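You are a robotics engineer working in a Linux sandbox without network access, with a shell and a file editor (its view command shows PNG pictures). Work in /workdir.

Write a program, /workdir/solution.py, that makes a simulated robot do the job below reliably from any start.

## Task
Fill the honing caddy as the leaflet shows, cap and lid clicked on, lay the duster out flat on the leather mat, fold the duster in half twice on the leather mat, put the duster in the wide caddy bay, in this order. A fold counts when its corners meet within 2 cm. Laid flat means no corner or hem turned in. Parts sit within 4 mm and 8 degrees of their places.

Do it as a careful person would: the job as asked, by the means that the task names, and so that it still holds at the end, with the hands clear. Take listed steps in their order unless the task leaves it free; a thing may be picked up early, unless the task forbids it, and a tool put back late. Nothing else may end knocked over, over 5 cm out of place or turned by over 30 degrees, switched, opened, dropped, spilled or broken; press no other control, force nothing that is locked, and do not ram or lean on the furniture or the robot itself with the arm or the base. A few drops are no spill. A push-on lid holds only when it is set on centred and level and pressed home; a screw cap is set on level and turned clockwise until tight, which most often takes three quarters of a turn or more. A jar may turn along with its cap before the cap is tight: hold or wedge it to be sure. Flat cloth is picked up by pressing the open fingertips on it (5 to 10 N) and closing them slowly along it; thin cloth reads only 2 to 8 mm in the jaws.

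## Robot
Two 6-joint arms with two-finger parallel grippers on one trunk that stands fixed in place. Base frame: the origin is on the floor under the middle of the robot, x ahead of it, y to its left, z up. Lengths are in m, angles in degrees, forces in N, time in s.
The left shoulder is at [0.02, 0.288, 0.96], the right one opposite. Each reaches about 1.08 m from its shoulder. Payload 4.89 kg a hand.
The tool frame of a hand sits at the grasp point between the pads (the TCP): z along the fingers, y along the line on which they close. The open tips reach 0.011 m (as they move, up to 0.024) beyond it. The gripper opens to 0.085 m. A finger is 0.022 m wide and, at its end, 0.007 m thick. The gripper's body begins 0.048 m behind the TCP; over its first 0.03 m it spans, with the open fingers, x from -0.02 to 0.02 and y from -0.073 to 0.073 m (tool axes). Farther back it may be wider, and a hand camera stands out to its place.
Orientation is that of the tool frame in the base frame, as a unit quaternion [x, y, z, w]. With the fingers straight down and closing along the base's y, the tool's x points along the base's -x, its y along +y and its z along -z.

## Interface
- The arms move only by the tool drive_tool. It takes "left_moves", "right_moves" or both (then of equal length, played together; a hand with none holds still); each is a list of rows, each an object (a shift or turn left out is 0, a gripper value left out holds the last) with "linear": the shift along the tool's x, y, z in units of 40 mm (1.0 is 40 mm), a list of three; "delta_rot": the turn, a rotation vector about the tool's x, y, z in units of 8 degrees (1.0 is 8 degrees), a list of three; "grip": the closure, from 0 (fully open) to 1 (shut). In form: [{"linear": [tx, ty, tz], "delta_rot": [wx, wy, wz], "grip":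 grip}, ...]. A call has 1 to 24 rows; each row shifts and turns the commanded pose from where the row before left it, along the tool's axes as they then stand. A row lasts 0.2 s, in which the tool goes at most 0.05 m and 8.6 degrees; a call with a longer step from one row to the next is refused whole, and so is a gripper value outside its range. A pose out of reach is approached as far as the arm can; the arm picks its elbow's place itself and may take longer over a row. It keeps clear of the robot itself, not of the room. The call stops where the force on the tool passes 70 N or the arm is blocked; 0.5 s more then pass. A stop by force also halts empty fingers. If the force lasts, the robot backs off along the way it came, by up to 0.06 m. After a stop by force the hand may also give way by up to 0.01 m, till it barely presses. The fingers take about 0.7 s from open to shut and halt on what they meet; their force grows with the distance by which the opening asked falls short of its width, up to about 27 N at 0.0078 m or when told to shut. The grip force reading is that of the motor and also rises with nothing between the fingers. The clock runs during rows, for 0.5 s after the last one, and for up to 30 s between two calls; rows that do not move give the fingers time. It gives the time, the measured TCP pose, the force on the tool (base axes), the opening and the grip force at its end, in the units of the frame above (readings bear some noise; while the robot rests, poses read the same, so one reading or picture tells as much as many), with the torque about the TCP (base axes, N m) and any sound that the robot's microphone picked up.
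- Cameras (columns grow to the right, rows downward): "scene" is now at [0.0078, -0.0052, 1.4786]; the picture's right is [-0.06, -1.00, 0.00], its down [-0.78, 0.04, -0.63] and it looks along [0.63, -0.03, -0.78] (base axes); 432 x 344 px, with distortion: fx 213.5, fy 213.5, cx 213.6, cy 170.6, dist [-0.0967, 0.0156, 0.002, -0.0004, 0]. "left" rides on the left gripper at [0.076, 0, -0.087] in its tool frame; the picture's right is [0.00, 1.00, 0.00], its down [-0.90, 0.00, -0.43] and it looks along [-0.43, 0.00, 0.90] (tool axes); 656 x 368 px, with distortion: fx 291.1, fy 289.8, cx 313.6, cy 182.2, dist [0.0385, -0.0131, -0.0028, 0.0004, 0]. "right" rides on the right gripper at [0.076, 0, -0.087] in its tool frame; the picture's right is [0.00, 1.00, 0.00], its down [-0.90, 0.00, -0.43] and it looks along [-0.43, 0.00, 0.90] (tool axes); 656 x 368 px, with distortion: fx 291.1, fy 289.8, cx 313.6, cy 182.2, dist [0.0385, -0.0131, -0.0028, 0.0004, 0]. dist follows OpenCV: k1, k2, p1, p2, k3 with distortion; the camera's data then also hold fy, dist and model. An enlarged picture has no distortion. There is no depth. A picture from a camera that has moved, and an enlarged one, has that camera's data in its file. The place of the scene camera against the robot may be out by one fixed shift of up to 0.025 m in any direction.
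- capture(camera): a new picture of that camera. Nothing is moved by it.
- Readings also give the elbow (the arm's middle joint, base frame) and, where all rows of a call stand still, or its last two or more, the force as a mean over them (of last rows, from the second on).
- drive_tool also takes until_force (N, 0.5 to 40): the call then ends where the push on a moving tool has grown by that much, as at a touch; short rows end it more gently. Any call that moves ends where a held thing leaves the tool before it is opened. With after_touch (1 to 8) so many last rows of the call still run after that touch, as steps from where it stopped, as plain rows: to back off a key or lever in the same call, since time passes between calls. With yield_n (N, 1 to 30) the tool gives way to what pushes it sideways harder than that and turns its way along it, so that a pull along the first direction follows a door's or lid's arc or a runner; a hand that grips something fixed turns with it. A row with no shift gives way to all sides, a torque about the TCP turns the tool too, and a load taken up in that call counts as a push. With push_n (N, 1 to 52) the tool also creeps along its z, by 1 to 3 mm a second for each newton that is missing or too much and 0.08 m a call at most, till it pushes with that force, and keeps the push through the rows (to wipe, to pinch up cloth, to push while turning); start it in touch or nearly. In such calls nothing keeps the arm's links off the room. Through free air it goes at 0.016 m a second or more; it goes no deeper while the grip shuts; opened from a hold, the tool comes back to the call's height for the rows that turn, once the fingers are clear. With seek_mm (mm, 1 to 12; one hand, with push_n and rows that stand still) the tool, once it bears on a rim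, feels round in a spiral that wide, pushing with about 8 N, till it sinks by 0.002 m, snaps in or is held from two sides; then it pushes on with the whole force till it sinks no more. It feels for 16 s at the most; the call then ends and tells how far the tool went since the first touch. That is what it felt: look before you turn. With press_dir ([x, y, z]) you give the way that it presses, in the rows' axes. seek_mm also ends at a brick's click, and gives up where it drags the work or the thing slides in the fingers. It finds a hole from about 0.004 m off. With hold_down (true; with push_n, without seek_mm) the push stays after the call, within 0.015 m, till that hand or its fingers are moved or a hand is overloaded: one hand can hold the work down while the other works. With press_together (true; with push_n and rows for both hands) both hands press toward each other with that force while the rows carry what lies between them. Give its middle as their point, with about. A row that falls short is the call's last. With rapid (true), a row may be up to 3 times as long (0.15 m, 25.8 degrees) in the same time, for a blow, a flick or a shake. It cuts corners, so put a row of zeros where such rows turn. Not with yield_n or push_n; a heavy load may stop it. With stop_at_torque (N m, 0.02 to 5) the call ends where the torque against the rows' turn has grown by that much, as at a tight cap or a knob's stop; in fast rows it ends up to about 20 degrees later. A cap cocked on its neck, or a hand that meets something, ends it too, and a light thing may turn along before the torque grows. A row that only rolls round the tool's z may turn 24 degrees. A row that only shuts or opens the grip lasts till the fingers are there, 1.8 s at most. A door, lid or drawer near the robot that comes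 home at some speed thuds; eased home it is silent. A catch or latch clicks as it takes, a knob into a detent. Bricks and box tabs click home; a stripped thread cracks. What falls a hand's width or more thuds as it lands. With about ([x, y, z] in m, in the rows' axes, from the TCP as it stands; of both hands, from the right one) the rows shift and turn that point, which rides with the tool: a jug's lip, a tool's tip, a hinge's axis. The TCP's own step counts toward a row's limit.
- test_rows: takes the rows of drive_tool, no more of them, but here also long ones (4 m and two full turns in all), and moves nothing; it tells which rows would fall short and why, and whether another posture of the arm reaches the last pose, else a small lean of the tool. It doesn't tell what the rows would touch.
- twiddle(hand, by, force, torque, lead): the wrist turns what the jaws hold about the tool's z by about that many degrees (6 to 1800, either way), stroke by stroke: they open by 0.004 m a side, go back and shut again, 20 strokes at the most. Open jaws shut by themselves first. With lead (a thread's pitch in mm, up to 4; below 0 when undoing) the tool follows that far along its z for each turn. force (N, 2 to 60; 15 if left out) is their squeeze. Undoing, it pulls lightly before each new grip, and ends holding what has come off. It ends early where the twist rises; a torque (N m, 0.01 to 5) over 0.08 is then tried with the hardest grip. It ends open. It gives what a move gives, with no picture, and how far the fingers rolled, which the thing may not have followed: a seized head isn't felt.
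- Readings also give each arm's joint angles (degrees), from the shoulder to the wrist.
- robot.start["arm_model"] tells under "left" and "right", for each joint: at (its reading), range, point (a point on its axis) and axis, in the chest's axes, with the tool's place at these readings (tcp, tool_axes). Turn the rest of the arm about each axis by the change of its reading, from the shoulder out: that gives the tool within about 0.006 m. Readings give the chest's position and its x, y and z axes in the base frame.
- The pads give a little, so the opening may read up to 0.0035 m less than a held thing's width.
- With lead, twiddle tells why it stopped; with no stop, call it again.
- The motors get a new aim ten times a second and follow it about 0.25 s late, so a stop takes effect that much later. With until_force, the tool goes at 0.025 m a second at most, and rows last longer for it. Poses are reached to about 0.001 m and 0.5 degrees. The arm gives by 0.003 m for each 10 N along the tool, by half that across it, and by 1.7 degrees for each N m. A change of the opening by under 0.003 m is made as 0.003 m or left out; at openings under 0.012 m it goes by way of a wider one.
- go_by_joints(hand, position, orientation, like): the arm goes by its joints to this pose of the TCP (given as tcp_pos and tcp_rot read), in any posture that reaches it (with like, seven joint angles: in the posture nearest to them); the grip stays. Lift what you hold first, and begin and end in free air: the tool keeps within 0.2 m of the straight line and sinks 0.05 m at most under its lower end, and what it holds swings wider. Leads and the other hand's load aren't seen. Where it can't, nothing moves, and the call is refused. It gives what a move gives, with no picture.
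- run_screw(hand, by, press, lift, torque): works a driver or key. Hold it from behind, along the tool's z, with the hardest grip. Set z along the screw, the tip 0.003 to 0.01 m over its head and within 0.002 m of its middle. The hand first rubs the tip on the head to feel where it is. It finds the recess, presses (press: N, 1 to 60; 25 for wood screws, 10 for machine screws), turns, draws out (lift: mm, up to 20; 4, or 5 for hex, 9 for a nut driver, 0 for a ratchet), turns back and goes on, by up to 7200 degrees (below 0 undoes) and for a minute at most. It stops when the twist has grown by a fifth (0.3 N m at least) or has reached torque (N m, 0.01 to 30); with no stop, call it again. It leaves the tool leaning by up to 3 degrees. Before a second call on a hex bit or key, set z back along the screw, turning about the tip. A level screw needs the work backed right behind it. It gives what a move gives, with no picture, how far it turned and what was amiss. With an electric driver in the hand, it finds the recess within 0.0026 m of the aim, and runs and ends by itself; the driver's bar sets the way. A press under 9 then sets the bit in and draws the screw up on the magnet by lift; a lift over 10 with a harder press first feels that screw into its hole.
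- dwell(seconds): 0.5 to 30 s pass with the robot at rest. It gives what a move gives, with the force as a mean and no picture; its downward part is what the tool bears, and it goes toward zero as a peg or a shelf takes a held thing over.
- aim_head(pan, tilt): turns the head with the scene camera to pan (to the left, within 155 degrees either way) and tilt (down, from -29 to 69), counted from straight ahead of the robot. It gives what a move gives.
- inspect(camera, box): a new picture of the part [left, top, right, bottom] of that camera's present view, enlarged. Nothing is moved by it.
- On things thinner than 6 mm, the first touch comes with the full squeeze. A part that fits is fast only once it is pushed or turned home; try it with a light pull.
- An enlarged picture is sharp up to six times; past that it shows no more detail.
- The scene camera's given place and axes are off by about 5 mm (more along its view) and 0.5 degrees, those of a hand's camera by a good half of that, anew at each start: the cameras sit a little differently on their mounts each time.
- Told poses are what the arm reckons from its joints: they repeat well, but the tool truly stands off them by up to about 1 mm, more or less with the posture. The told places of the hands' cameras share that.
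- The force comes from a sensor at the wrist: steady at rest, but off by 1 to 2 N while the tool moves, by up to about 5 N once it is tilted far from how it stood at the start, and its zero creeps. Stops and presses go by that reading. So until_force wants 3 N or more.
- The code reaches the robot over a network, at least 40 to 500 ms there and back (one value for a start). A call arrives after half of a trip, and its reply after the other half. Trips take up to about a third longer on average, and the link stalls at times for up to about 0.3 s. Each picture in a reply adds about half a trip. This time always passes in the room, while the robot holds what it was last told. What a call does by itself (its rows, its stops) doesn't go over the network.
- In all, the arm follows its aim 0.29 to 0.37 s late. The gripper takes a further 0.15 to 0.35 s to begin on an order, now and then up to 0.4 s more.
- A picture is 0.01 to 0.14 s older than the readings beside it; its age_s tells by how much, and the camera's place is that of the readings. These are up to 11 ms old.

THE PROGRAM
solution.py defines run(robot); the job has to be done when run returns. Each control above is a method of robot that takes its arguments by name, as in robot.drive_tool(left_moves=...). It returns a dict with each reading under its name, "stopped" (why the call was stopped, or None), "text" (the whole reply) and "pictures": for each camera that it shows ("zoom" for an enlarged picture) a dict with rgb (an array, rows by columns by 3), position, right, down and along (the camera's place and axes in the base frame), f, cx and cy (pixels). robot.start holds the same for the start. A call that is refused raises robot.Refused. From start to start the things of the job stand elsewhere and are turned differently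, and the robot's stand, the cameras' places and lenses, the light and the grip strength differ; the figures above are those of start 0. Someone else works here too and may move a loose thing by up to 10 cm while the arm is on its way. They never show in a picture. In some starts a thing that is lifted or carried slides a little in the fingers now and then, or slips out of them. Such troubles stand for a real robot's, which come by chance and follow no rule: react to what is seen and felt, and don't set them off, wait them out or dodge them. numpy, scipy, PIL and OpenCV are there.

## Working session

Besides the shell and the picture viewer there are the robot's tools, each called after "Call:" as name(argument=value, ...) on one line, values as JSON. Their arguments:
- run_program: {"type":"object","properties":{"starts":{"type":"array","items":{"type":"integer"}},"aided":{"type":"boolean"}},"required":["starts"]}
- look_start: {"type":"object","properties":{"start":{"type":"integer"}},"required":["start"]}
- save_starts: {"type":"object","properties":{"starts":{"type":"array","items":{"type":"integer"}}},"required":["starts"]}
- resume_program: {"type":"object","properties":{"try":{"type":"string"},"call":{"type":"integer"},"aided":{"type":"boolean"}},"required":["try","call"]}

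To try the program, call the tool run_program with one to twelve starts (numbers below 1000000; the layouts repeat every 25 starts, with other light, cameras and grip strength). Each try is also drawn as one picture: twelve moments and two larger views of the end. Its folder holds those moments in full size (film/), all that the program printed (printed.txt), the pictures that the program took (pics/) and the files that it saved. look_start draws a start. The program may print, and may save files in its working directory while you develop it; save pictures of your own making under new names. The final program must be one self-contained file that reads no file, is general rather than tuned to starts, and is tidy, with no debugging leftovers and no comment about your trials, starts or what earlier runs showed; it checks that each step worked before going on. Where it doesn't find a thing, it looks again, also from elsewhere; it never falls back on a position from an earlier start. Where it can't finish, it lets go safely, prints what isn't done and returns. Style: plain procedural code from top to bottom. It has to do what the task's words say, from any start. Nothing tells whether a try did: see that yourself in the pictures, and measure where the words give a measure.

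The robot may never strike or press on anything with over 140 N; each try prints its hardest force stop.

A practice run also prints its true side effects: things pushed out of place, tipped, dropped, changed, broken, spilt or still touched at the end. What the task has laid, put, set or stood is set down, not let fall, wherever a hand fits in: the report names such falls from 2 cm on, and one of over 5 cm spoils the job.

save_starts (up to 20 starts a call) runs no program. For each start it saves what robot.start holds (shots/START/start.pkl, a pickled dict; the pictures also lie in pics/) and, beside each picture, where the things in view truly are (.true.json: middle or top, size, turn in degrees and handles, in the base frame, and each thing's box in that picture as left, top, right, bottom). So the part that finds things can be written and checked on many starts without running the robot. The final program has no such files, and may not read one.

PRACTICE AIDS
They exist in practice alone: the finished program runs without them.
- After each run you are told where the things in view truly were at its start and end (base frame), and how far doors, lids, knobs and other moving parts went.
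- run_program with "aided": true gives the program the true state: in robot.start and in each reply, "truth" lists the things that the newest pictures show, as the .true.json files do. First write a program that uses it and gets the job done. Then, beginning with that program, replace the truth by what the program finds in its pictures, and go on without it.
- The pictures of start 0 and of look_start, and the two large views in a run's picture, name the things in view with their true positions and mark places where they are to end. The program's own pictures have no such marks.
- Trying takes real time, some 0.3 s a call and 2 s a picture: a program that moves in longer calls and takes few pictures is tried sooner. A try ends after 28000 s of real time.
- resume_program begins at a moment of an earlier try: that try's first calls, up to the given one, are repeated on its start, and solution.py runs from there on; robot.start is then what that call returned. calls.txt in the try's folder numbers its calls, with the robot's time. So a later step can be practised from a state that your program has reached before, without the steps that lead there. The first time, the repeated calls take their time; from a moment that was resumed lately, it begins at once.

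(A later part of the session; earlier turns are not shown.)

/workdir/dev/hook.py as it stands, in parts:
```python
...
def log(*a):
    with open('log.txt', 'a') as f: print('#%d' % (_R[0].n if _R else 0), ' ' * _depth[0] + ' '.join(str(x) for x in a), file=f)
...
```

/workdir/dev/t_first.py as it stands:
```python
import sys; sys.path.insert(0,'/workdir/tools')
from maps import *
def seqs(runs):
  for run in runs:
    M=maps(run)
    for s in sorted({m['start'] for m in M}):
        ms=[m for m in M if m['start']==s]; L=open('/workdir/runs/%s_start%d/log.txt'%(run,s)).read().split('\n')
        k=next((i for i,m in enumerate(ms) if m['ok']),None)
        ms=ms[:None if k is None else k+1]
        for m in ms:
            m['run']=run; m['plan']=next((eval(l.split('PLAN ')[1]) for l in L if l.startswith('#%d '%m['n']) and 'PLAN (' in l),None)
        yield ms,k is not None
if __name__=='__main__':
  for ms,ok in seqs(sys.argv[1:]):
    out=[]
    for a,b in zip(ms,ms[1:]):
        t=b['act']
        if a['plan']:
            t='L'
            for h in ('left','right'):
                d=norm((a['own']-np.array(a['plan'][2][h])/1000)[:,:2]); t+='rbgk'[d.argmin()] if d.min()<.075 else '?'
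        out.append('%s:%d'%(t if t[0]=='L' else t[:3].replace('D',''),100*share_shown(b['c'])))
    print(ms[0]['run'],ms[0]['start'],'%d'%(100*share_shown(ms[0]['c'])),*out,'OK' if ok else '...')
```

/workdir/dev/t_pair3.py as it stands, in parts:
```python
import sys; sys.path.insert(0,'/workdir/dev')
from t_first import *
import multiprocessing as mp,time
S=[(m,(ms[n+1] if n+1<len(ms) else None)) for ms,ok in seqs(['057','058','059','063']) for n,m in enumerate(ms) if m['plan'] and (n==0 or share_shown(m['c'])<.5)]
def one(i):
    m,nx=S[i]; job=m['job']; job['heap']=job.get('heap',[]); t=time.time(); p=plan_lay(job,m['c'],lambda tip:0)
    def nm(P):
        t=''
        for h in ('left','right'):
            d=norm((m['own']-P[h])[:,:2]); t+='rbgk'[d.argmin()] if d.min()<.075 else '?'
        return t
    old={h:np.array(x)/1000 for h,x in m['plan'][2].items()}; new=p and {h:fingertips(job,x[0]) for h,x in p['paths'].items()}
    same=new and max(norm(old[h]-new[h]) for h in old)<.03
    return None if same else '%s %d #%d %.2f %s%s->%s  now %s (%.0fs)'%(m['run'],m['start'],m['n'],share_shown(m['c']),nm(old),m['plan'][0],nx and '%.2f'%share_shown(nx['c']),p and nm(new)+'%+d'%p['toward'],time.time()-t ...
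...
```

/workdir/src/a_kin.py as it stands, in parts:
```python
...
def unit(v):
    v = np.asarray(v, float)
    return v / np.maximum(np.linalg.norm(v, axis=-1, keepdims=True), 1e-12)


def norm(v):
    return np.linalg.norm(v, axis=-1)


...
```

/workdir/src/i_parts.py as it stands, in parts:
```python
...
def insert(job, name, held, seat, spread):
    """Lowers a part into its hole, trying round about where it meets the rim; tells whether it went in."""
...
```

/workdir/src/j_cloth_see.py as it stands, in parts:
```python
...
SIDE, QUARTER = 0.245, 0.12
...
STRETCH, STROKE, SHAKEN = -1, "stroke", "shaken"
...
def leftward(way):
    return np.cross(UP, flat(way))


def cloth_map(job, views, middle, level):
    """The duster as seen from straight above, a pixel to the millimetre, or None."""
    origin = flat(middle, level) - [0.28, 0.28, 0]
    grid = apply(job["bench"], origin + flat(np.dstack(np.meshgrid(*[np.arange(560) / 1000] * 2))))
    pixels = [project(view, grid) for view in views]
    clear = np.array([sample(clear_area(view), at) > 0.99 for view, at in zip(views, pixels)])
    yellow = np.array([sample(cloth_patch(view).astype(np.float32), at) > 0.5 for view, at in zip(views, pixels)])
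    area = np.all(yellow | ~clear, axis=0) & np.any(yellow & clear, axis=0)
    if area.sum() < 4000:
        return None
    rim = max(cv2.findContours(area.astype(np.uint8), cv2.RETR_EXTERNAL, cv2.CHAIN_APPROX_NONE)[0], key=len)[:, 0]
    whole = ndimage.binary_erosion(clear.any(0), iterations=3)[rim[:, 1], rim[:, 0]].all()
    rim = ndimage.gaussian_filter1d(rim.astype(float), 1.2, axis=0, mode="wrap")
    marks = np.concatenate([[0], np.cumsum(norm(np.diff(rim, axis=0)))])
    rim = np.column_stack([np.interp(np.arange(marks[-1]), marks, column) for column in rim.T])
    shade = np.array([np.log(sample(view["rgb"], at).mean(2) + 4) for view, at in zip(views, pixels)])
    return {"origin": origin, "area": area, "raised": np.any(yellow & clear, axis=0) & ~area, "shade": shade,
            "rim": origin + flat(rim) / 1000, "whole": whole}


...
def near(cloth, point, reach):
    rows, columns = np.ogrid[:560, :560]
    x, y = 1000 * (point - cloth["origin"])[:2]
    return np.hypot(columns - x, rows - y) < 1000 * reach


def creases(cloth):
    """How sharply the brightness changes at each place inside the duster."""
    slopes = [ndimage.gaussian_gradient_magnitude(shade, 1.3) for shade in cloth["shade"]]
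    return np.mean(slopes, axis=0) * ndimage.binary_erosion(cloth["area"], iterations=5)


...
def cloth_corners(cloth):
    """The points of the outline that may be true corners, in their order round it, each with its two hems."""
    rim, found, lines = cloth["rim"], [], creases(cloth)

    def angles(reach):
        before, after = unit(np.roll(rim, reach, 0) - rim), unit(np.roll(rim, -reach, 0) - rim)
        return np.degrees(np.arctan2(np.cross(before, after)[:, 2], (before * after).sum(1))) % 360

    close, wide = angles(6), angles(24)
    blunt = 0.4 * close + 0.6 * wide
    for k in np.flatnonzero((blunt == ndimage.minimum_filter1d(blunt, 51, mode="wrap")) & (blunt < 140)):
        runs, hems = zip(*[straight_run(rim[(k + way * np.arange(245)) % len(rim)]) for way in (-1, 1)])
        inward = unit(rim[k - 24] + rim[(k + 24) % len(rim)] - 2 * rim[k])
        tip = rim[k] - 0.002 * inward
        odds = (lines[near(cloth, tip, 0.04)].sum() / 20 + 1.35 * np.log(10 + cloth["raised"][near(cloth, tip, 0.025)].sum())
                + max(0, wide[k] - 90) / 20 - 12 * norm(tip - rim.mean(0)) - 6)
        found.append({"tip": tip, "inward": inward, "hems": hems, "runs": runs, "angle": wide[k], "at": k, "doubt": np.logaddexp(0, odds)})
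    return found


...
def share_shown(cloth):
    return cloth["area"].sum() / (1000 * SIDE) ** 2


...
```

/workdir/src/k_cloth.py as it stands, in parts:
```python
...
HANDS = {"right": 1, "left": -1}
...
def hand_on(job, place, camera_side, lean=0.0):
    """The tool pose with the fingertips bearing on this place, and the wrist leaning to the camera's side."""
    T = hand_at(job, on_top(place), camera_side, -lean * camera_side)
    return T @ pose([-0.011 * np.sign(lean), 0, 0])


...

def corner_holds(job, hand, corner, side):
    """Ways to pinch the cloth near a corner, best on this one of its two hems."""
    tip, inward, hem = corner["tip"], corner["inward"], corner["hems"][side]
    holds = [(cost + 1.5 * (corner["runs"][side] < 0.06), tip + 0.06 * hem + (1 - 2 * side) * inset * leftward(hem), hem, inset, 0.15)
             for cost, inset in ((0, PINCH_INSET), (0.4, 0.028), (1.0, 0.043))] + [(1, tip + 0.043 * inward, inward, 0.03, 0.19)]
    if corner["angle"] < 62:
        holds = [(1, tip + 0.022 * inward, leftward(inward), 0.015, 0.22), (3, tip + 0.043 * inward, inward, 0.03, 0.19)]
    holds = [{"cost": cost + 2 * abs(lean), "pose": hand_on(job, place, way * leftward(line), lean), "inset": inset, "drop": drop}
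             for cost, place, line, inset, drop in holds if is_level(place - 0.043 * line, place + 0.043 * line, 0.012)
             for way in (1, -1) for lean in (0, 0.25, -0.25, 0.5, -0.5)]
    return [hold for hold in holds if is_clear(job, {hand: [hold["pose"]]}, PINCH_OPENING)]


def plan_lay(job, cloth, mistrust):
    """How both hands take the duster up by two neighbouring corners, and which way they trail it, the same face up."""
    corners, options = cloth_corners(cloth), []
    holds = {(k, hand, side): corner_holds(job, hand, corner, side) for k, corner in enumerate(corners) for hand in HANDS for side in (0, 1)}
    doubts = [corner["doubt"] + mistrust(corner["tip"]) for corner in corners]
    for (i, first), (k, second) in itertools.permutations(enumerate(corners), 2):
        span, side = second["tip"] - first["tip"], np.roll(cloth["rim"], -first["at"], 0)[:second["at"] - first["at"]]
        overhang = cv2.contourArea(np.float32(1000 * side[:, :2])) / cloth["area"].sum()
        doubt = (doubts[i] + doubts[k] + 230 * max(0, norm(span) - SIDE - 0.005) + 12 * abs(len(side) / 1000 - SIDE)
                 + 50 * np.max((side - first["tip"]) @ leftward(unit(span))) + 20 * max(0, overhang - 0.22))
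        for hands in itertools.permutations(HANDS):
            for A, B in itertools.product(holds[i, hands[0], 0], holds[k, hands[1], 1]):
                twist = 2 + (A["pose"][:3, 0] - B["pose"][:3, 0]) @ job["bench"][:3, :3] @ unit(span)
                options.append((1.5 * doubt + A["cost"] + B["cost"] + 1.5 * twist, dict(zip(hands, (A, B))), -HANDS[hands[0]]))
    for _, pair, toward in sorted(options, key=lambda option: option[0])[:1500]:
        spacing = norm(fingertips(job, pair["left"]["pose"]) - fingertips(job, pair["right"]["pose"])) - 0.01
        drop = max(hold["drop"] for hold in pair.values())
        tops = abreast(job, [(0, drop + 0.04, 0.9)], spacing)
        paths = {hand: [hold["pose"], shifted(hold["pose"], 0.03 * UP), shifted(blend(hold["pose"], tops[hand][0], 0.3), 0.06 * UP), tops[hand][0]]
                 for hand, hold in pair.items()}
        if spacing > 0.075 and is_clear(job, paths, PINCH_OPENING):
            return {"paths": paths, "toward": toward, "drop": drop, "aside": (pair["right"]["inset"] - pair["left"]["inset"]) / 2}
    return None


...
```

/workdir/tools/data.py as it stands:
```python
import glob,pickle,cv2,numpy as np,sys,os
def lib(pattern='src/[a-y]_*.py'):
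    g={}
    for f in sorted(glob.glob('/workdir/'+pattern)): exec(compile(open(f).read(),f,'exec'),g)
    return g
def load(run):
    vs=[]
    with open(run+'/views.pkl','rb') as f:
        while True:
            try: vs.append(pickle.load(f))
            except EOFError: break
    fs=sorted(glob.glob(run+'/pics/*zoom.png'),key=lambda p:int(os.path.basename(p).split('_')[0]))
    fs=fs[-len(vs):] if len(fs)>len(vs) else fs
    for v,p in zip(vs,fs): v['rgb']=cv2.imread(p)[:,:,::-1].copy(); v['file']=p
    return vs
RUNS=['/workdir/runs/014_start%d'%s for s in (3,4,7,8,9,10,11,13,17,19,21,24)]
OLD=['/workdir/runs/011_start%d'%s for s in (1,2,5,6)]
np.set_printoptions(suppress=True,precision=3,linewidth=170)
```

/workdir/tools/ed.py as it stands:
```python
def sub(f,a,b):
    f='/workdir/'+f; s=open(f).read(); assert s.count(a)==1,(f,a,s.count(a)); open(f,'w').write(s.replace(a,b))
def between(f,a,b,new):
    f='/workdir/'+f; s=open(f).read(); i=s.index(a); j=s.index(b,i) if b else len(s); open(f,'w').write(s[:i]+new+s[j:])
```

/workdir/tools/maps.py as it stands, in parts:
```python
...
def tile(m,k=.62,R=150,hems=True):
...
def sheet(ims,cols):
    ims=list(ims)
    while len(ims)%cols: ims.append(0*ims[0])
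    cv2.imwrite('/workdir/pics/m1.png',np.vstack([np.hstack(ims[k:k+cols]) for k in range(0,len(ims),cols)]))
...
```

View /workdir/pics/m1.png

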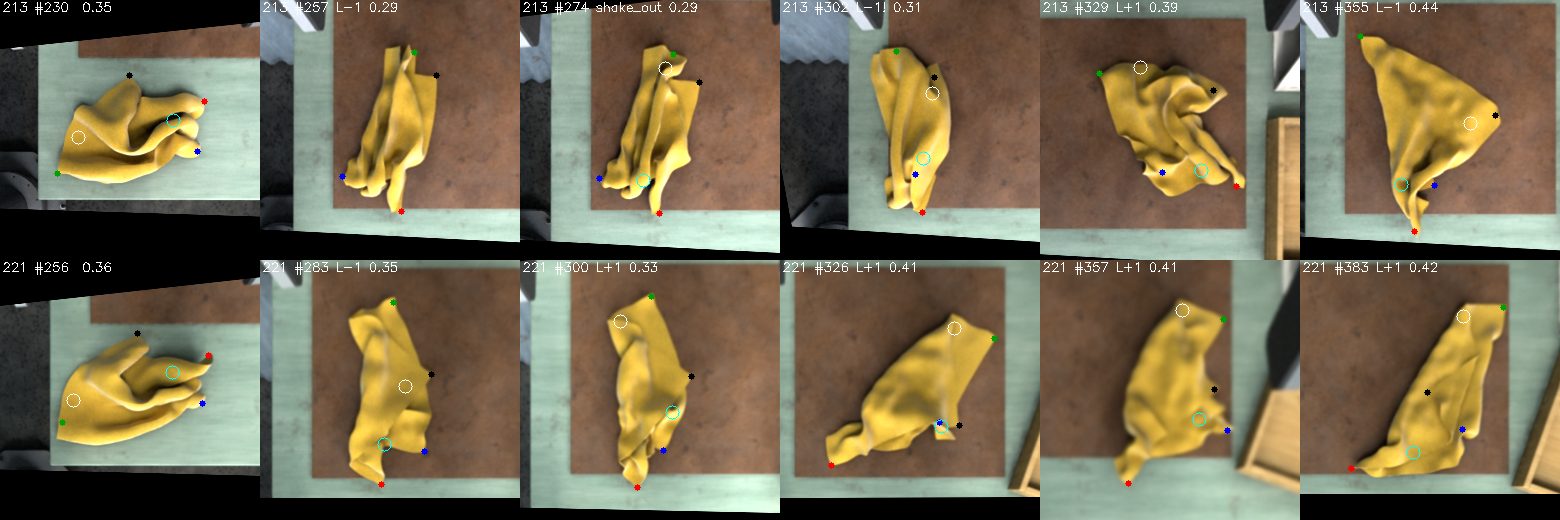

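```bash
cd /workdir && cat tools/maps.py | head -50 && cat > dev/t_pair4.py <<'E'
import sys; sys.path.insert(0,'/workdir/dev')
from t_first import *
ims=[]
for ms,ok in seqs(['056','059','064']):
  m=ms[0]
  if m['start']%25 not in (13,21,2): continue
  job,cloth=m['job'],m['c']; job.setdefault('heap',[]); corners=cloth_corners(cloth); print(m['start'])
  im=tile(m,1.0,hems=False)
  for k,c in enumerate(corners):
    d=norm((m['own']-c['tip'])[:,:2])
    print('  ',k,'rbgk'[d.argmin()],int(1000*d.min()),'doubt %.1f angle %d'%(c['doubt'],c['angle']),[ (lambda h:'%.1f'%min(x['cost'] for x in h) if h else '-')(corner_holds(job,h,c,s)) for h in HANDS for s in (0,1)])
    cv2.putText(im,str(k),m['P'](c['tip']),0,.5,(0,255,255),1)
  o=[]
  for (i,first),(k,second) in itertools.permutations(enumerate(corners),2):
    span, side = second["tip"] - first["tip"], np.roll(cloth["rim"], -first["at"], 0)[:second["at"] - first["at"]]
    overhang = cv2.contourArea(np.float32(1000 * side[:, :2])) / cloth["area"].sum()
    t=(first['doubt']+second['doubt'],230 * max(0, norm(span) - SIDE - 0.005),12 * abs(len(side) / 1000 - SIDE),50 * np.max((side - first["tip"]) @ leftward(unit(span))),20 * max(0, overhang - 0.22))
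    o.append((sum(t),i,k,t,int(1000*norm(span))))
  for x in sorted(o)[:4]: print('      %.1f'%x[0],x[1:3],np.round(x[3],1),x[4])
  ims.append(im)
sheet(ims,5)
E
OMP_NUM_THREADS=1 timeout 500 python dev/t_pair4.py
```

```text
import sys; sys.path.insert(0,'/workdir/tools')
from data import *
import re,glob
globals().update(lib())
# maps.py RUN : caches the cloth maps of a run in /tmp/maps_RUN.pkl ; import for show()
def build(run):
    out=[]
    for d in sorted(glob.glob('/workdir/runs/%s_*'%run)):
        vs=[v for v in load(d) if 'see_cloth' in v['by']]; L=[l for l in open(d+'/log.txt') if l[0]=='#']; act=''
        for l in L:
            n=int(l.split()[0][1:])
            if 'PLAN' in l: act='L'+(l.split("'")[1] if "'" in l else 'N')
            elif 'DRAW' in l and 'None' not in l: act='D'+l.split()[-1]
            elif re.search('> (fold|stow|shake_out)',l): act=l.split()[-1]
            elif 'left the tool' in l: act+='!'
            elif 'STAGE' in l: out[-1]['ok']=True
            elif 'SEEN area' in l:
                pair=[v for v in vs if v['n']<=n][-2:]; v=pair[-1]; job=v['job']; t=v['truth'].get('duster'); own=apply(inverse(job['bench']),t['own_corners']) if t else np.zeros((4,3))
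                mid=(job['cloth near'].min(0)+job['cloth near'].max(0))/2
                c=cloth_map(job,pair,mid,{'fold_o':.005,'fold_a':.008}.get(act[:6],.013 if act[:4]=='stow' else .003))
                if c: c['shade']=c['shade'].astype(np.float32)
                out.append(dict(start=int(d.split('start')[1]),n=n,act=act,own=own,t=t,c=c,ok=False,job=job))
    pickle.dump(out,open('/tmp/maps_%s.pkl'%run,'wb'))
def maps(run): return [m for m in pickle.load(open('/tmp/maps_%s.pkl'%run,'rb')) if m['c']]
def tile(m,k=.62,R=150,hems=True):
    c=m['c']; mid=(c['rim'].min(0)+c['rim'].max(0))/2; x,y=((mid-c['origin'])[:2]*1000).astype(int)+200
    sh=c['shade'].mean(0); sh=sh-np.median(sh[c['area']]); im=np.pad(np.clip(140+250*sh,20,255)*c['area'],200)[y-R:y+R,x-R:x+R][::-1]
    im=cv2.cvtColor(cv2.resize(im.astype(np.uint8),None,fx=k,fy=k,interpolation=cv2.INTER_AREA),cv2.COLOR_GRAY2BGR)
    P=lambda p:(int(((p[0]-mid[0])*1000+R)*k),int((R-(p[1]-mid[1])*1000)*k))
    cv2.rectangle(im,P((-.153,-.153)),P((.153,.153)),(0,90,160),1)
    for h in hems_of(c) if hems else ():
        x,y=P(h['ends'].mean(0)-h['outward']*.03); cv2.putText(im,'%d/%d'%(1000*h['length'],1000*h['fault']),(x-20,y+4),0,.34,(0,255,255),1)
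    for j,p in enumerate(m['own']): cv2.circle(im,P(p),3,[(0,0,255),(255,0,0),(0,255,0),(255,255,255)][j],1)
    cv2.putText(im,'%d #%d %s %.2f%s'%(m['start'],m['n'],m['act'],share_shown(c),' OK'*m['ok']),(2,9),0,.34,(255,255,255),1); m['P']=P
    return im
def sheet(ims,cols):
    ims=list(ims)
    while len(ims)%cols: ims.append(0*ims[0])
    cv2.imwrite('/workdir/pics/m1.png',np.vstack([np.hstack(ims[k:k+cols]) for k in range(0,len(ims),cols)]))
if __name__=='__main__': build(sys.argv[1])
113
   0 g 2 doubt 1.4 angle 88 ['0.0', '0.0', '0.0', '0.0']
   1 k 85 doubt 2.3 angle 106 ['1.0', '1.0', '1.0', '1.0']
   2 k 1 doubt 0.3 angle 97 ['0.0', '1.0', '0.0', '1.0']
   3 r 12 doubt 4.5 angle 109 ['1.0', '1.0', '1.0', '1.0']
   4 b 7 doubt 1.0 angle 76 ['1.0', '1.0', '1.0', '1.0']
      3.7 (4, 0) [2.4 0.  0.3 1.1 0. ] 204
      3.9 (0, 2) [1.7 0.  0.5 1.7 0. ] 176
      4.3 (2, 4) [1.2 0.  0.3 2.8 0. ] 151
      4.3 (1, 2) [ 2.5  0.   1.8 -0.   0. ] 84
121
   0 g 25 doubt 0.8 angle 97 ['0.0', '0.0', '0.0', '0.0']
   1 g 88 doubt 2.0 angle 54 ['3.0', '3.0', '3.0', '3.0']
   2 g 88 doubt 4.0 angle 107 ['1.0', '1.0', '1.0', '1.0']
   3 k 62 doubt 4.0 angle 35 ['3.0', '3.0', '3.0', '3.0']
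   4 k 3 doubt 1.0 angle 93 ['0.0', '1.0', '0.0', '1.0']
   5 r 16 doubt 2.9 angle 78 ['0.0', '1.0', '0.0', '1.0']
   6 b 30 doubt 8.6 angle 143 ['1.0', '1.0', '1.0', '1.0']
   7 b 9 doubt 1.7 angle 89 ['1.0', '1.0', '1.0', '1.0']
      3.6 (1, 4) [3.  0.  0.5 0.2 0. ] 94
      4.0 (7, 0) [2.5 0.  0.1 1.3 0. ] 224
      4.6 (0, 4) [1.8 0.  0.9 2.  0. ] 194
      4.8 (4, 7) [2.7 0.  0.6 1.5 0. ] 132
152
   0 g 22 doubt 0.8 angle 88 ['0.0', '0.0', '0.0', '0.0']
   1 k 80 doubt 2.9 angle 57 ['1.0', '1.0', '1.0', '1.0']
   2 k 26 doubt 3.2 angle 50 ['-', '-', '-', '-']
   3 k 37 doubt 6.2 angle 86 ['1.0', '1.0', '1.0', '1.0']
   4 k 43 doubt 6.6 angle 131 ['1.0', '1.0', '1.0', '1.0']
   5 r 0 doubt 1.1 angle 27 ['1.0', '1.0', '1.0', '1.0']
   6 b 7 doubt 9.6 angle 147 ['1.0', '1.0', '1.0', '1.0']
      5.2 (2, 5) [4.3 0.  0.7 0.2 0. ] 75
      5.7 (0, 1) [3.7 0.  1.5 0.5 0. ] 120
      6.8 (1, 5) [4.  0.  1.2 1.6 0. ] 157
      8.3 (1, 2) [6.1 0.  1.  1.1 0. ] 83
163
   0 g 0 doubt 1.4 angle 90 ['0.0', '0.0', '0.0', '0.0']
   1 k 85 doubt 1.5 angle 88 ['1.0', '1.0', '1.0', '1.0']
   2 k 2 doubt 0.3 angle 97 ['0.0', '1.0', '0.0', '1.0']
   3 r 10 doubt 3.6 angle 103 ['1.0', '1.0', '1.0', '1.0']
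   4 b 3 doubt 1.2 angle 75 ['1.0', '1.0', '1.0', '1.0']
      3.7 (1, 2) [ 1.9  0.   1.8 -0.   0. ] 85
      3.9 (0, 2) [1.8 0.  0.4 1.7 0. ] 176
      4.0 (4, 0) [2.6 0.  0.2 1.2 0. ] 205
      4.6 (2, 4) [1.6 0.  0.3 2.7 0. ] 149
171
   0 g 24 doubt 0.8 angle 97 ['0.0', '0.0', '0.0', '0.0']
   1 g 89 doubt 2.1 angle 52 ['3.0', '3.0', '3.0', '3.0']
   2 g 88 doubt 4.1 angle 106 ['1.0', '1.0', '1.0', '1.0']
   3 k 62 doubt 4.5 angle 19 ['-', '-', '-', '-']
   4 k 1 doubt 1.1 angle 96 ['0.0', '1.0', '0.0', '1.0']
   5 r 16 doubt 2.8 angle 73 ['0.0', '1.0', '0.0', '1.0']
   6 b 31 doubt 9.3 angle 145 ['1.0', '1.0', '1.0', '1.0']
   7 b 9 doubt 1.9 angle 95 ['1.0', '1.0', '1.0', '1.0']
      3.7 (1, 4) [3.1 0.  0.4 0.2 0. ] 93
      4.2 (7, 0) [2.8 0.  0.1 1.3 0. ] 224
      4.8 (0, 4) [1.9 0.  1.  2.  0. ] 193
      5.1 (4, 7) [3.  0.  0.6 1.5 0. ] 133
202
   0 g 22 doubt 0.9 angle 87 ['0.0', '0.0', '0.0', '0.0']
   1 g 89 doubt 2.3 angle 60 ['1.0', '1.0', '1.0', '1.0']
   2 k 26 doubt 3.2 angle 51 ['-', '-', '-', '-']
   3 k 31 doubt 4.7 angle 88 ['1.0', '1.0', '1.0', '1.0']
   4 r 0 doubt 1.1 angle 30 ['1.0', '1.0', '1.0', '1.0']
   5 b 6 doubt 9.9 angle 150 ['1.0', '1.0', '1.0', '1.0']
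      5.0 (0, 1) [3.2 0.  1.6 0.2 0. ] 112
      5.2 (2, 4) [4.2 0.  0.8 0.2 0. ] 75
      6.2 (1, 4) [3.4 0.  1.1 1.7 0. ] 168
      7.3 (3, 4) [ 5.8  0.   1.5 -0.   0. ] 76
213
   0 g 0 doubt 1.5 angle 89 ['0.0', '0.0', '0.0', '0.0']
   1 k 84 doubt 1.7 angle 92 ['1.0', '1.0', '1.0', '1.0']
   2 k 3 doubt 0.4 angle 97 ['0.0', '1.0', '0.0', '1.0']
   3 r 10 doubt 3.3 angle 103 ['1.0', '1.0', '1.0', '1.0']
   4 b 5 doubt 1.4 angle 78 ['1.0', '1.0', '1.0', '1.0']
      3.9 (1, 2) [2.2 0.  1.7 0.  0. ] 85
      4.1 (0, 2) [1.9 0.  0.4 1.7 0. ] 177
      4.3 (4, 0) [2.8 0.  0.3 1.2 0. ] 205
      4.9 (2, 4) [1.8 0.  0.4 2.7 0. ] 148
221
   0 g 25 doubt 0.6 angle 95 ['0.0', '0.0', '0.0', '0.0']
   1 g 88 doubt 1.8 angle 54 ['3.0', '3.0', '3.0', '3.0']
   2 k 87 doubt 3.9 angle 107 ['1.0', '1.0', '1.0', '1.0']
   3 k 63 doubt 4.0 angle 34 ['3.0', '3.0', '3.0', '3.0']
   4 k 2 doubt 0.8 angle 94 ['0.0', '1.0', '0.0', '1.0']
   5 r 16 doubt 2.5 angle 80 ['0.0', '1.0', '0.0', '1.0']
   6 b 29 doubt 8.8 angle 157 ['1.0', '1.0', '1.0', '1.0']
   7 b 6 doubt 1.3 angle 87 ['1.0', '1.0', '1.0', '1.0']
      3.3 (1, 4) [2.7 0.  0.5 0.2 0. ] 93
      3.3 (7, 0) [1.9 0.  0.1 1.3 0. ] 223
      4.3 (0, 4) [1.4 0.  0.9 2.  0. ] 194
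      4.4 (4, 7) [2.2 0.  0.6 1.6 0. ] 133
227
   0 g 20 doubt 0.7 angle 88 ['0.0', '0.0', '0.0', '0.0']
   1 k 89 doubt 2.4 angle 59 ['1.0', '1.0', '1.0', '1.0']
   2 k 25 doubt 3.1 angle 65 ['-', '1.5', '-', '1.5']
   3 k 34 doubt 7.2 angle 115 ['1.0', '1.0', '1.0', '1.0']
   4 k 43 doubt 6.7 angle 133 ['1.0', '1.0', '1.0', '1.0']
   5 r 1 doubt 1.0 angle 27 ['1.0', '1.0', '1.0', '1.0']
   6 b 7 doubt 9.7 angle 149 ['1.0', '1.0', '1.0', '1.0']
      4.9 (0, 1) [3.1 0.  1.6 0.2 0. ] 112
      5.3 (2, 5) [4.2 0.  1.  0.1 0. ] 75
      5.9 (1, 5) [3.4 0.  0.8 1.7 0. ] 167
      7.7 (1, 2) [5.5 0.  1.1 1.1 0. ] 93
```

View /workdir/pics/m1.png

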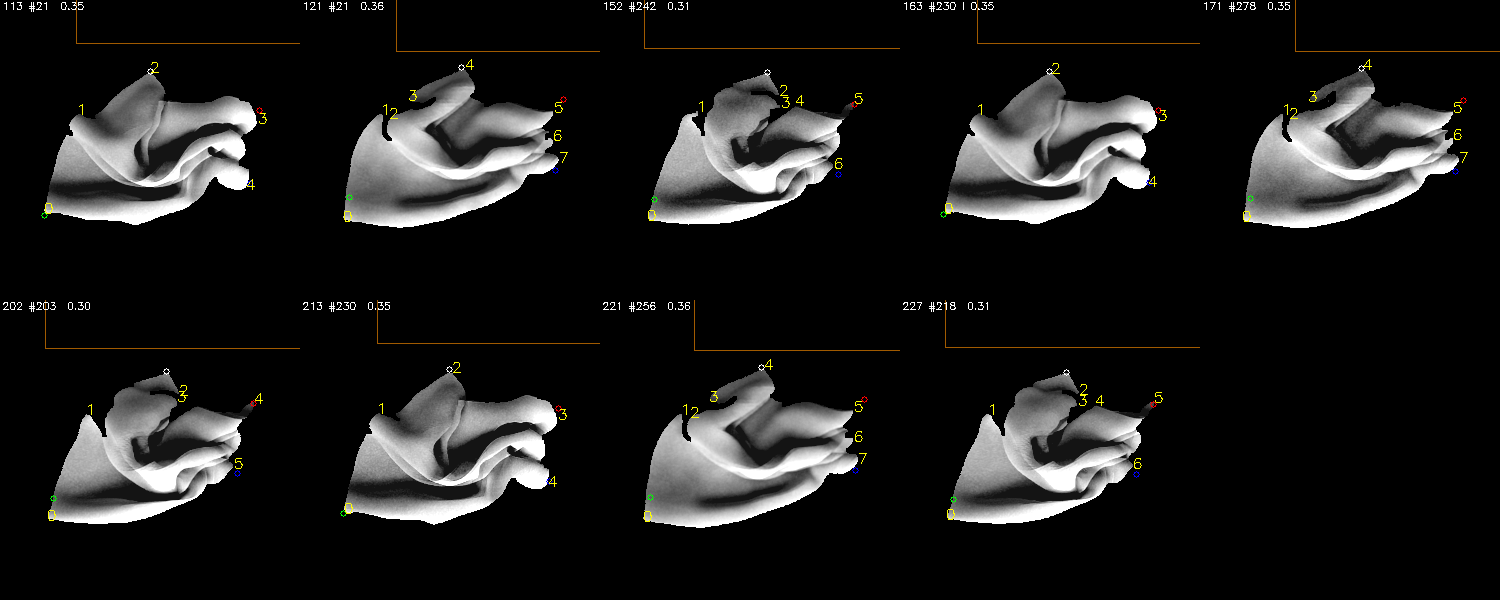

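```bash
cd /workdir && cat > dev/t_pair5.py <<'E'
import sys; sys.path.insert(0,'/workdir/dev')
from t_first import *
X=[];N=[]
for ms,ok in seqs(['057','058','059','063','064']):
  L=open('/workdir/runs/%s_start%d/log.txt'%(ms[0]['run'],ms[0]['start'])).read().split('\n')
  for n,(m,nx) in enumerate(zip(ms,ms[1:])):
    if not m['plan']: continue
    pl=[l for l in L if 'PINCH' in l and m['n']<int(l.split()[0][1:])<nx['n']]
    if not pl or 'ok' not in pl[0]: continue
    th={x[0]:float(x[1:].split('/')[0]) for x in pl[0].split()[3:]}
    c=m['c']; lines=creases(c); P={h:np.array(x)/1000 for h,x in m['plan'][2].items()}
    cr=[lines[near(c,P[h],.03)].sum() for h in P]
    X.append([n,share_shown(c),share_shown(nx['c']),*cr,*[th[h[0]] for h in P]]); N.append((m['start'],m['n']))
X=np.array(X); np.set_printoptions(precision=3,suppress=True)
for name,s in (('first',X[:,0]==0),('later<.7',(X[:,0]>0)&(X[:,1]<.7)),('later>.7',(X[:,0]>0)&(X[:,1]>.7))):
    Y=X[s]; A=np.column_stack([Y[:,0]*0+1,Y[:,1],Y[:,3:5].sum(1)/100]); w,res,_,_=np.linalg.lstsq(A,Y[:,2],rcond=None)
    print(name,len(Y),w,'se',np.sqrt(np.diag(np.linalg.inv(A.T@A))*res/len(Y)),'sd',np.sqrt(res/len(Y)),'crease q',np.percentile(Y[:,3:5],[10,50,90]))
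    o=np.argsort(Y[:,3:5].max(1)); print(' '.join('%d:%d'%(y[3:5].max(),100*y[2]) for y in Y[o]))
c,t=X[:,3:5].ravel(),X[:,5:7].ravel()
for a,b in ((0,10),(10,20),(20,35),(35,50),(50,70),(70,100),(100,999)): s=(c>=a)&(c<b); print(a,b,s.sum(),'thick>2.8: %.2f'%(t[s]>2.8).mean())
E
OMP_NUM_THREADS=1 timeout 500 python dev/t_pair5.py
```

```text
first 59 [ 0.094  1.695 -0.1  ] se [0.134 0.353 0.025] sd [0.116] crease q [ 28.884  50.286 110.47 ]
27:37 29:54 29:40 31:39 32:48 35:33 37:51 37:66 46:67 48:80 48:83 48:76 50:53 51:61 52:59 53:65 53:68 54:76 55:77 57:74 57:69 65:64 66:89 67:63 68:71 69:77 69:59 69:82 70:68 73:83 74:68 75:53 75:57 77:54 79:68 79:51 79:64 80:60 80:79 85:66 91:68 92:35 99:72 100:48 102:42 109:74 109:49 111:49 119:50 119:56 121:54 122:73 126:51 127:51 139:47 157:35 165:44 319:27 333:28
later<.7 73 [ 0.385  0.84  -0.155] se [0.088 0.129 0.033] sd [0.115] crease q [15.383 35.87  85.053]
11:86 19:89 20:96 20:87 23:83 24:86 26:87 27:80 28:41 29:77 32:98 32:91 33:89 34:57 34:80 35:93 35:87 36:81 36:78 37:48 38:78 38:62 40:69 41:68 42:82 43:76 43:75 44:57 45:79 46:93 47:41 47:84 49:93 51:81 53:83 54:69 54:87 58:64 58:72 58:45 62:42 63:73 63:60 65:86 65:36 66:74 67:67 67:64 70:50 71:39 72:61 74:54 74:66 75:59 75:81 79:78 79:86 79:27 82:40 85:73 85:46 86:29 96:53 98:83 99:65 100:45 105:88 106:79 114:43 116:59 131:63 135:30 201:24
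later>.7 28 [ 0.97  -0.02  -0.153] se [0.14  0.139 0.058] sd [0.068] crease q [15.122 22.276 47.32 ]
15:88 16:86 16:78 18:86 18:97 18:91 19:81 22:91 24:98 24:89 25:88 26:95 27:78 28:89 28:94 31:92 32:81 33:83 37:93 38:88 38:89 45:90 46:95 48:79 52:71 54:90 67:72 103:69
0 10 2 thick>2.8: 0.00
10 20 52 thick>2.8: 0.12
20 35 88 thick>2.8: 0.18
35 50 66 thick>2.8: 0.23
50 70 52 thick>2.8: 0.40
70 100 33 thick>2.8: 0.58
100 999 27 thick>2.8: 0.70
```

```bash
cd /workdir && python - <<'E'
import sys; sys.path.insert(0,'tools')
from ed import sub
sub('src/k_cloth.py','''def corner_holds(job, hand, corner, side):
    """Ways to pinch the cloth near a corner, best on this one of its two hems."""
    tip, inward, hem = corner["tip"], corner["inward"], corner["hems"][side]''','''def corner_holds(job, cloth, hand, corner, side):
    """Ways to pinch the cloth near a corner, best on this one of its two hems and where no other fold lies over it."""
    tip, inward, hem, lines = corner["tip"], corner["inward"], corner["hems"][side], creases(cloth)''')
sub('src/k_cloth.py','''    holds = [{"cost": cost + 2 * abs(lean), "pose": hand_on(job, place, way * leftward(line), lean), "inset": inset, "drop": drop}
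''','''    holds = [{"cost": cost + 2 * abs(lean) + 0.03 * lines[near(cloth, place, 0.03)].sum(), "inset": inset, "drop": drop,
              "pose": hand_on(job, place, way * leftward(line), lean)}
''')
sub('src/k_cloth.py','corner_holds(job, hand, corner, side) for k','corner_holds(job, cloth, hand, corner, side) for k')
E
sed -i "s/\['057','058','059','063'\]/['059','063','064']/; s/and (n==0 or share_shown(m\['c'\])<.5)//" dev/t_pair3.py; time OMP_NUM_THREADS=1 timeout 570 python dev/t_pair3.py
```

```text
059 151 #274 0.44 ?g-1->0.75  now kg-1 (2s)
059 152 #242 0.31 gr-1->0.39  now ?r+1 (7s)
059 152 #297 0.41 gb-1->0.30  now gb-1 (4s)
059 163 #230 0.35 gr-1->0.28  now kg-1 (6s)
059 163 #302 0.51 gb+1->0.49  now gb+1 (2s)
059 163 #331 0.49 kb-1->0.54  now kb-1 (3s)
059 164 #252 0.54 gb-1->0.60  now gk+1 (4s)
059 164 #307 0.73 gb-1->0.93  now br-1 (5s)
059 165 #222 0.44 kr+1->0.64  now kg-1 (5s)
059 165 #275 0.80 br-1->0.79  now gb-1 (3s)
059 165 #301 0.79 bg+1->0.69  now br-1 (3s)
059 166 #223 0.69 gb-1->0.88  now gk+1 (3s)
059 169 #231 0.67 gb-1->0.85  now gk+1 (3s)
059 174 #270 0.36 kg-1->0.68  now kr+1 (5s)
063 177 #222 0.30 gr-1->0.33  now kg-1 (5s)
063 177 #276 0.37 gb-1->0.28  now kb+1 (3s)
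063 177 #349 0.33 gr-1->0.25  now gr-1 (4s)
063 179 #302 0.96 kr+1->0.95  now gk+1 (4s)
063 181 #286 0.64 gk+1->0.84  now gk+1 (5s)
063 182 #269 0.38 kb+1->0.50  now kg-1 (6s)
063 185 #303 0.60 kr+1->0.74  now gb-1 (4s)
064 205 #256 0.32 kg-1->0.54  now k?-1 (4s)
064 210 #274 0.59 gb-1->0.63  now kb+1 (6s)
064 210 #305 0.63 kr+1->0.78  now gk+1 (5s)
064 213 #230 0.35 gr-1->0.29  now kg-1 (6s)
064 213 #274 0.29 gr-1->0.31  now gr-1 (7s)
064 213 #302 0.31 kb+1->0.39  now kb-1 (3s)
064 213 #329 0.39 gb-1->0.44  now gk+1 (5s)
064 213 #355 0.44 kb+1->0.46  now gk+1 (4s)
064 215 #193 0.44 kr+1->0.60  now kg-1 (4s)
064 215 #244 0.87 kr+1->0.81  now gb-1 (4s)
064 221 #283 0.35 kr+1->0.33  now gb+1 (4s)
064 221 #300 0.33 gb+1->0.41  now gk+1 (5s)
064 221 #383 0.42 g?+1->0.57  now gb+1 (3s)
064 221 #410 0.57 br-1->0.65  now br-1 (3s)
064 223 #201 0.34 kg-1->0.54  now gk+1 (7s)
064 227 #243 0.54 gb-1->0.89  now br-1 (5s)
99
real	3m39.633s
user	6m52.502s
sys	0m1.494s
```

View /workdir/pics/m1.png

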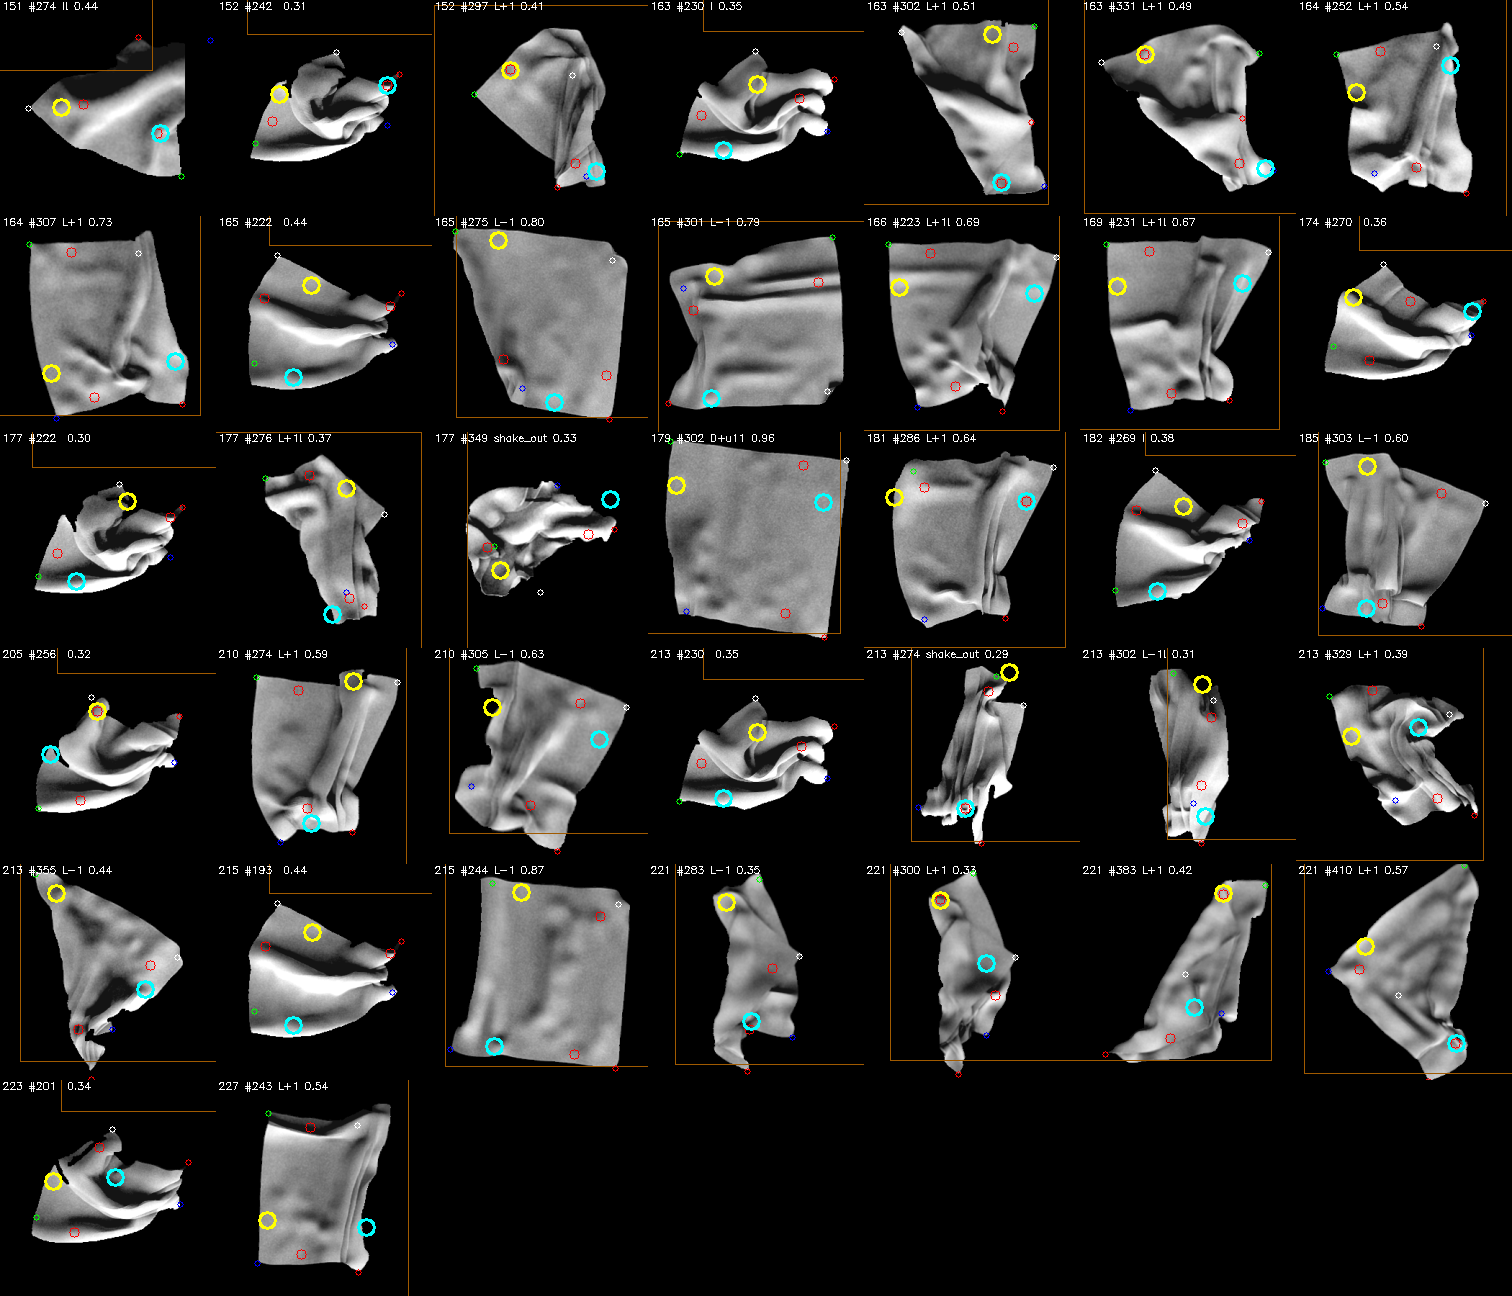

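```bash
cd /workdir && python - <<'E'
import sys; sys.path.insert(0,'tools')
from ed import sub
sub('src/k_cloth.py','''tip, inward, hem, lines = corner["tip"], corner["inward"], corner["hems"][side], creases(cloth)''','''tip, inward, hem = corner["tip"], corner["inward"], corner["hems"][side]''')
sub('src/k_cloth.py','''    holds = [{"cost": cost + 2 * abs(lean) + 0.03 * lines[near(cloth, place, 0.03)].sum(), "inset": inset, "drop": drop,
              "pose": hand_on(job, place, way * leftward(line), lean)}
''','''    holds = [{"cost": cost + 2 * abs(lean) + roughness(cloth, place), "inset": inset, "drop": drop,
              "pose": hand_on(job, place, way * leftward(line), lean)}
''')
sub('src/j_cloth_see.py','''def creases(cloth):
    """How sharply the brightness changes at each place inside the duster."""
    slopes = [ndimage.gaussian_gradient_magnitude(shade, 1.3) for shade in cloth["shade"]]
    return np.mean(slopes, axis=0) * ndimage.binary_erosion(cloth["area"], iterations=5)
''','''def roughness(cloth, place):
    """How poor a place is for a pinch, as it is creased or lies off the duster."""
    around = near(cloth, place, 0.03) & (cloth["creases"] > 0)
    return 60 * cloth["creases"][around].sum() / (around.sum() + 1) + 4 * np.mean(~cloth["area"][near(cloth, place, 0.01)])
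''')
sub('src/j_cloth_see.py','''    return {"origin": origin, "area": area, "raised": np.any(yellow & clear, axis=0) & ~area, "shade": shade,
            "rim"''','''    slopes = np.mean([ndimage.gaussian_gradient_magnitude(one, 1.3) for one in shade], axis=0)
    return {"origin": origin, "area": area, "raised": np.any(yellow & clear, axis=0) & ~area, "shade": shade,
            "creases": slopes * ndimage.binary_erosion(area, iterations=5), "rim"''')
sub('src/j_cloth_see.py','rim, found, lines = cloth["rim"], [], creases(cloth)','rim, found = cloth["rim"], []')
sub('src/j_cloth_see.py','odds = (lines[near(','odds = (cloth["creases"][near(')
sub('tools/maps.py',"def maps(run): return [m for m in pickle.load(open('/tmp/maps_%s.pkl'%run,'rb')) if m['c']]","""def creases(c): return np.mean([ndimage.gaussian_gradient_magnitude(s,1.3) for s in c['shade']],0)*ndimage.binary_erosion(c['area'],iterations=5)
class C(dict):
    def __missing__(s,k): s[k]=creases(s); return s[k]
def maps(run): return [dict(m,c=C(m['c'])) for m in pickle.load(open('/tmp/maps_%s.pkl'%run,'rb')) if m['c']]""")
sub('dev/t_pair3.py',"p=plan_lay(job,m['c'],lambda tip:0)","tw=next(iter(m['job']['lays'][-1:]),0); tw=0 if tw==SHAKEN else tw; fr=np.max(tw*m['c']['rim'][:,0]); p=plan_lay(job,m['c'],lambda tip:float(tw*tip[0]>fr-.07))")
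E
time OMP_NUM_THREADS=1 timeout 570 python dev/t_pair3.py | tail -1
```

```text
99
real	5m25.121s
user	10m2.431s
sys	0m2.542s
```

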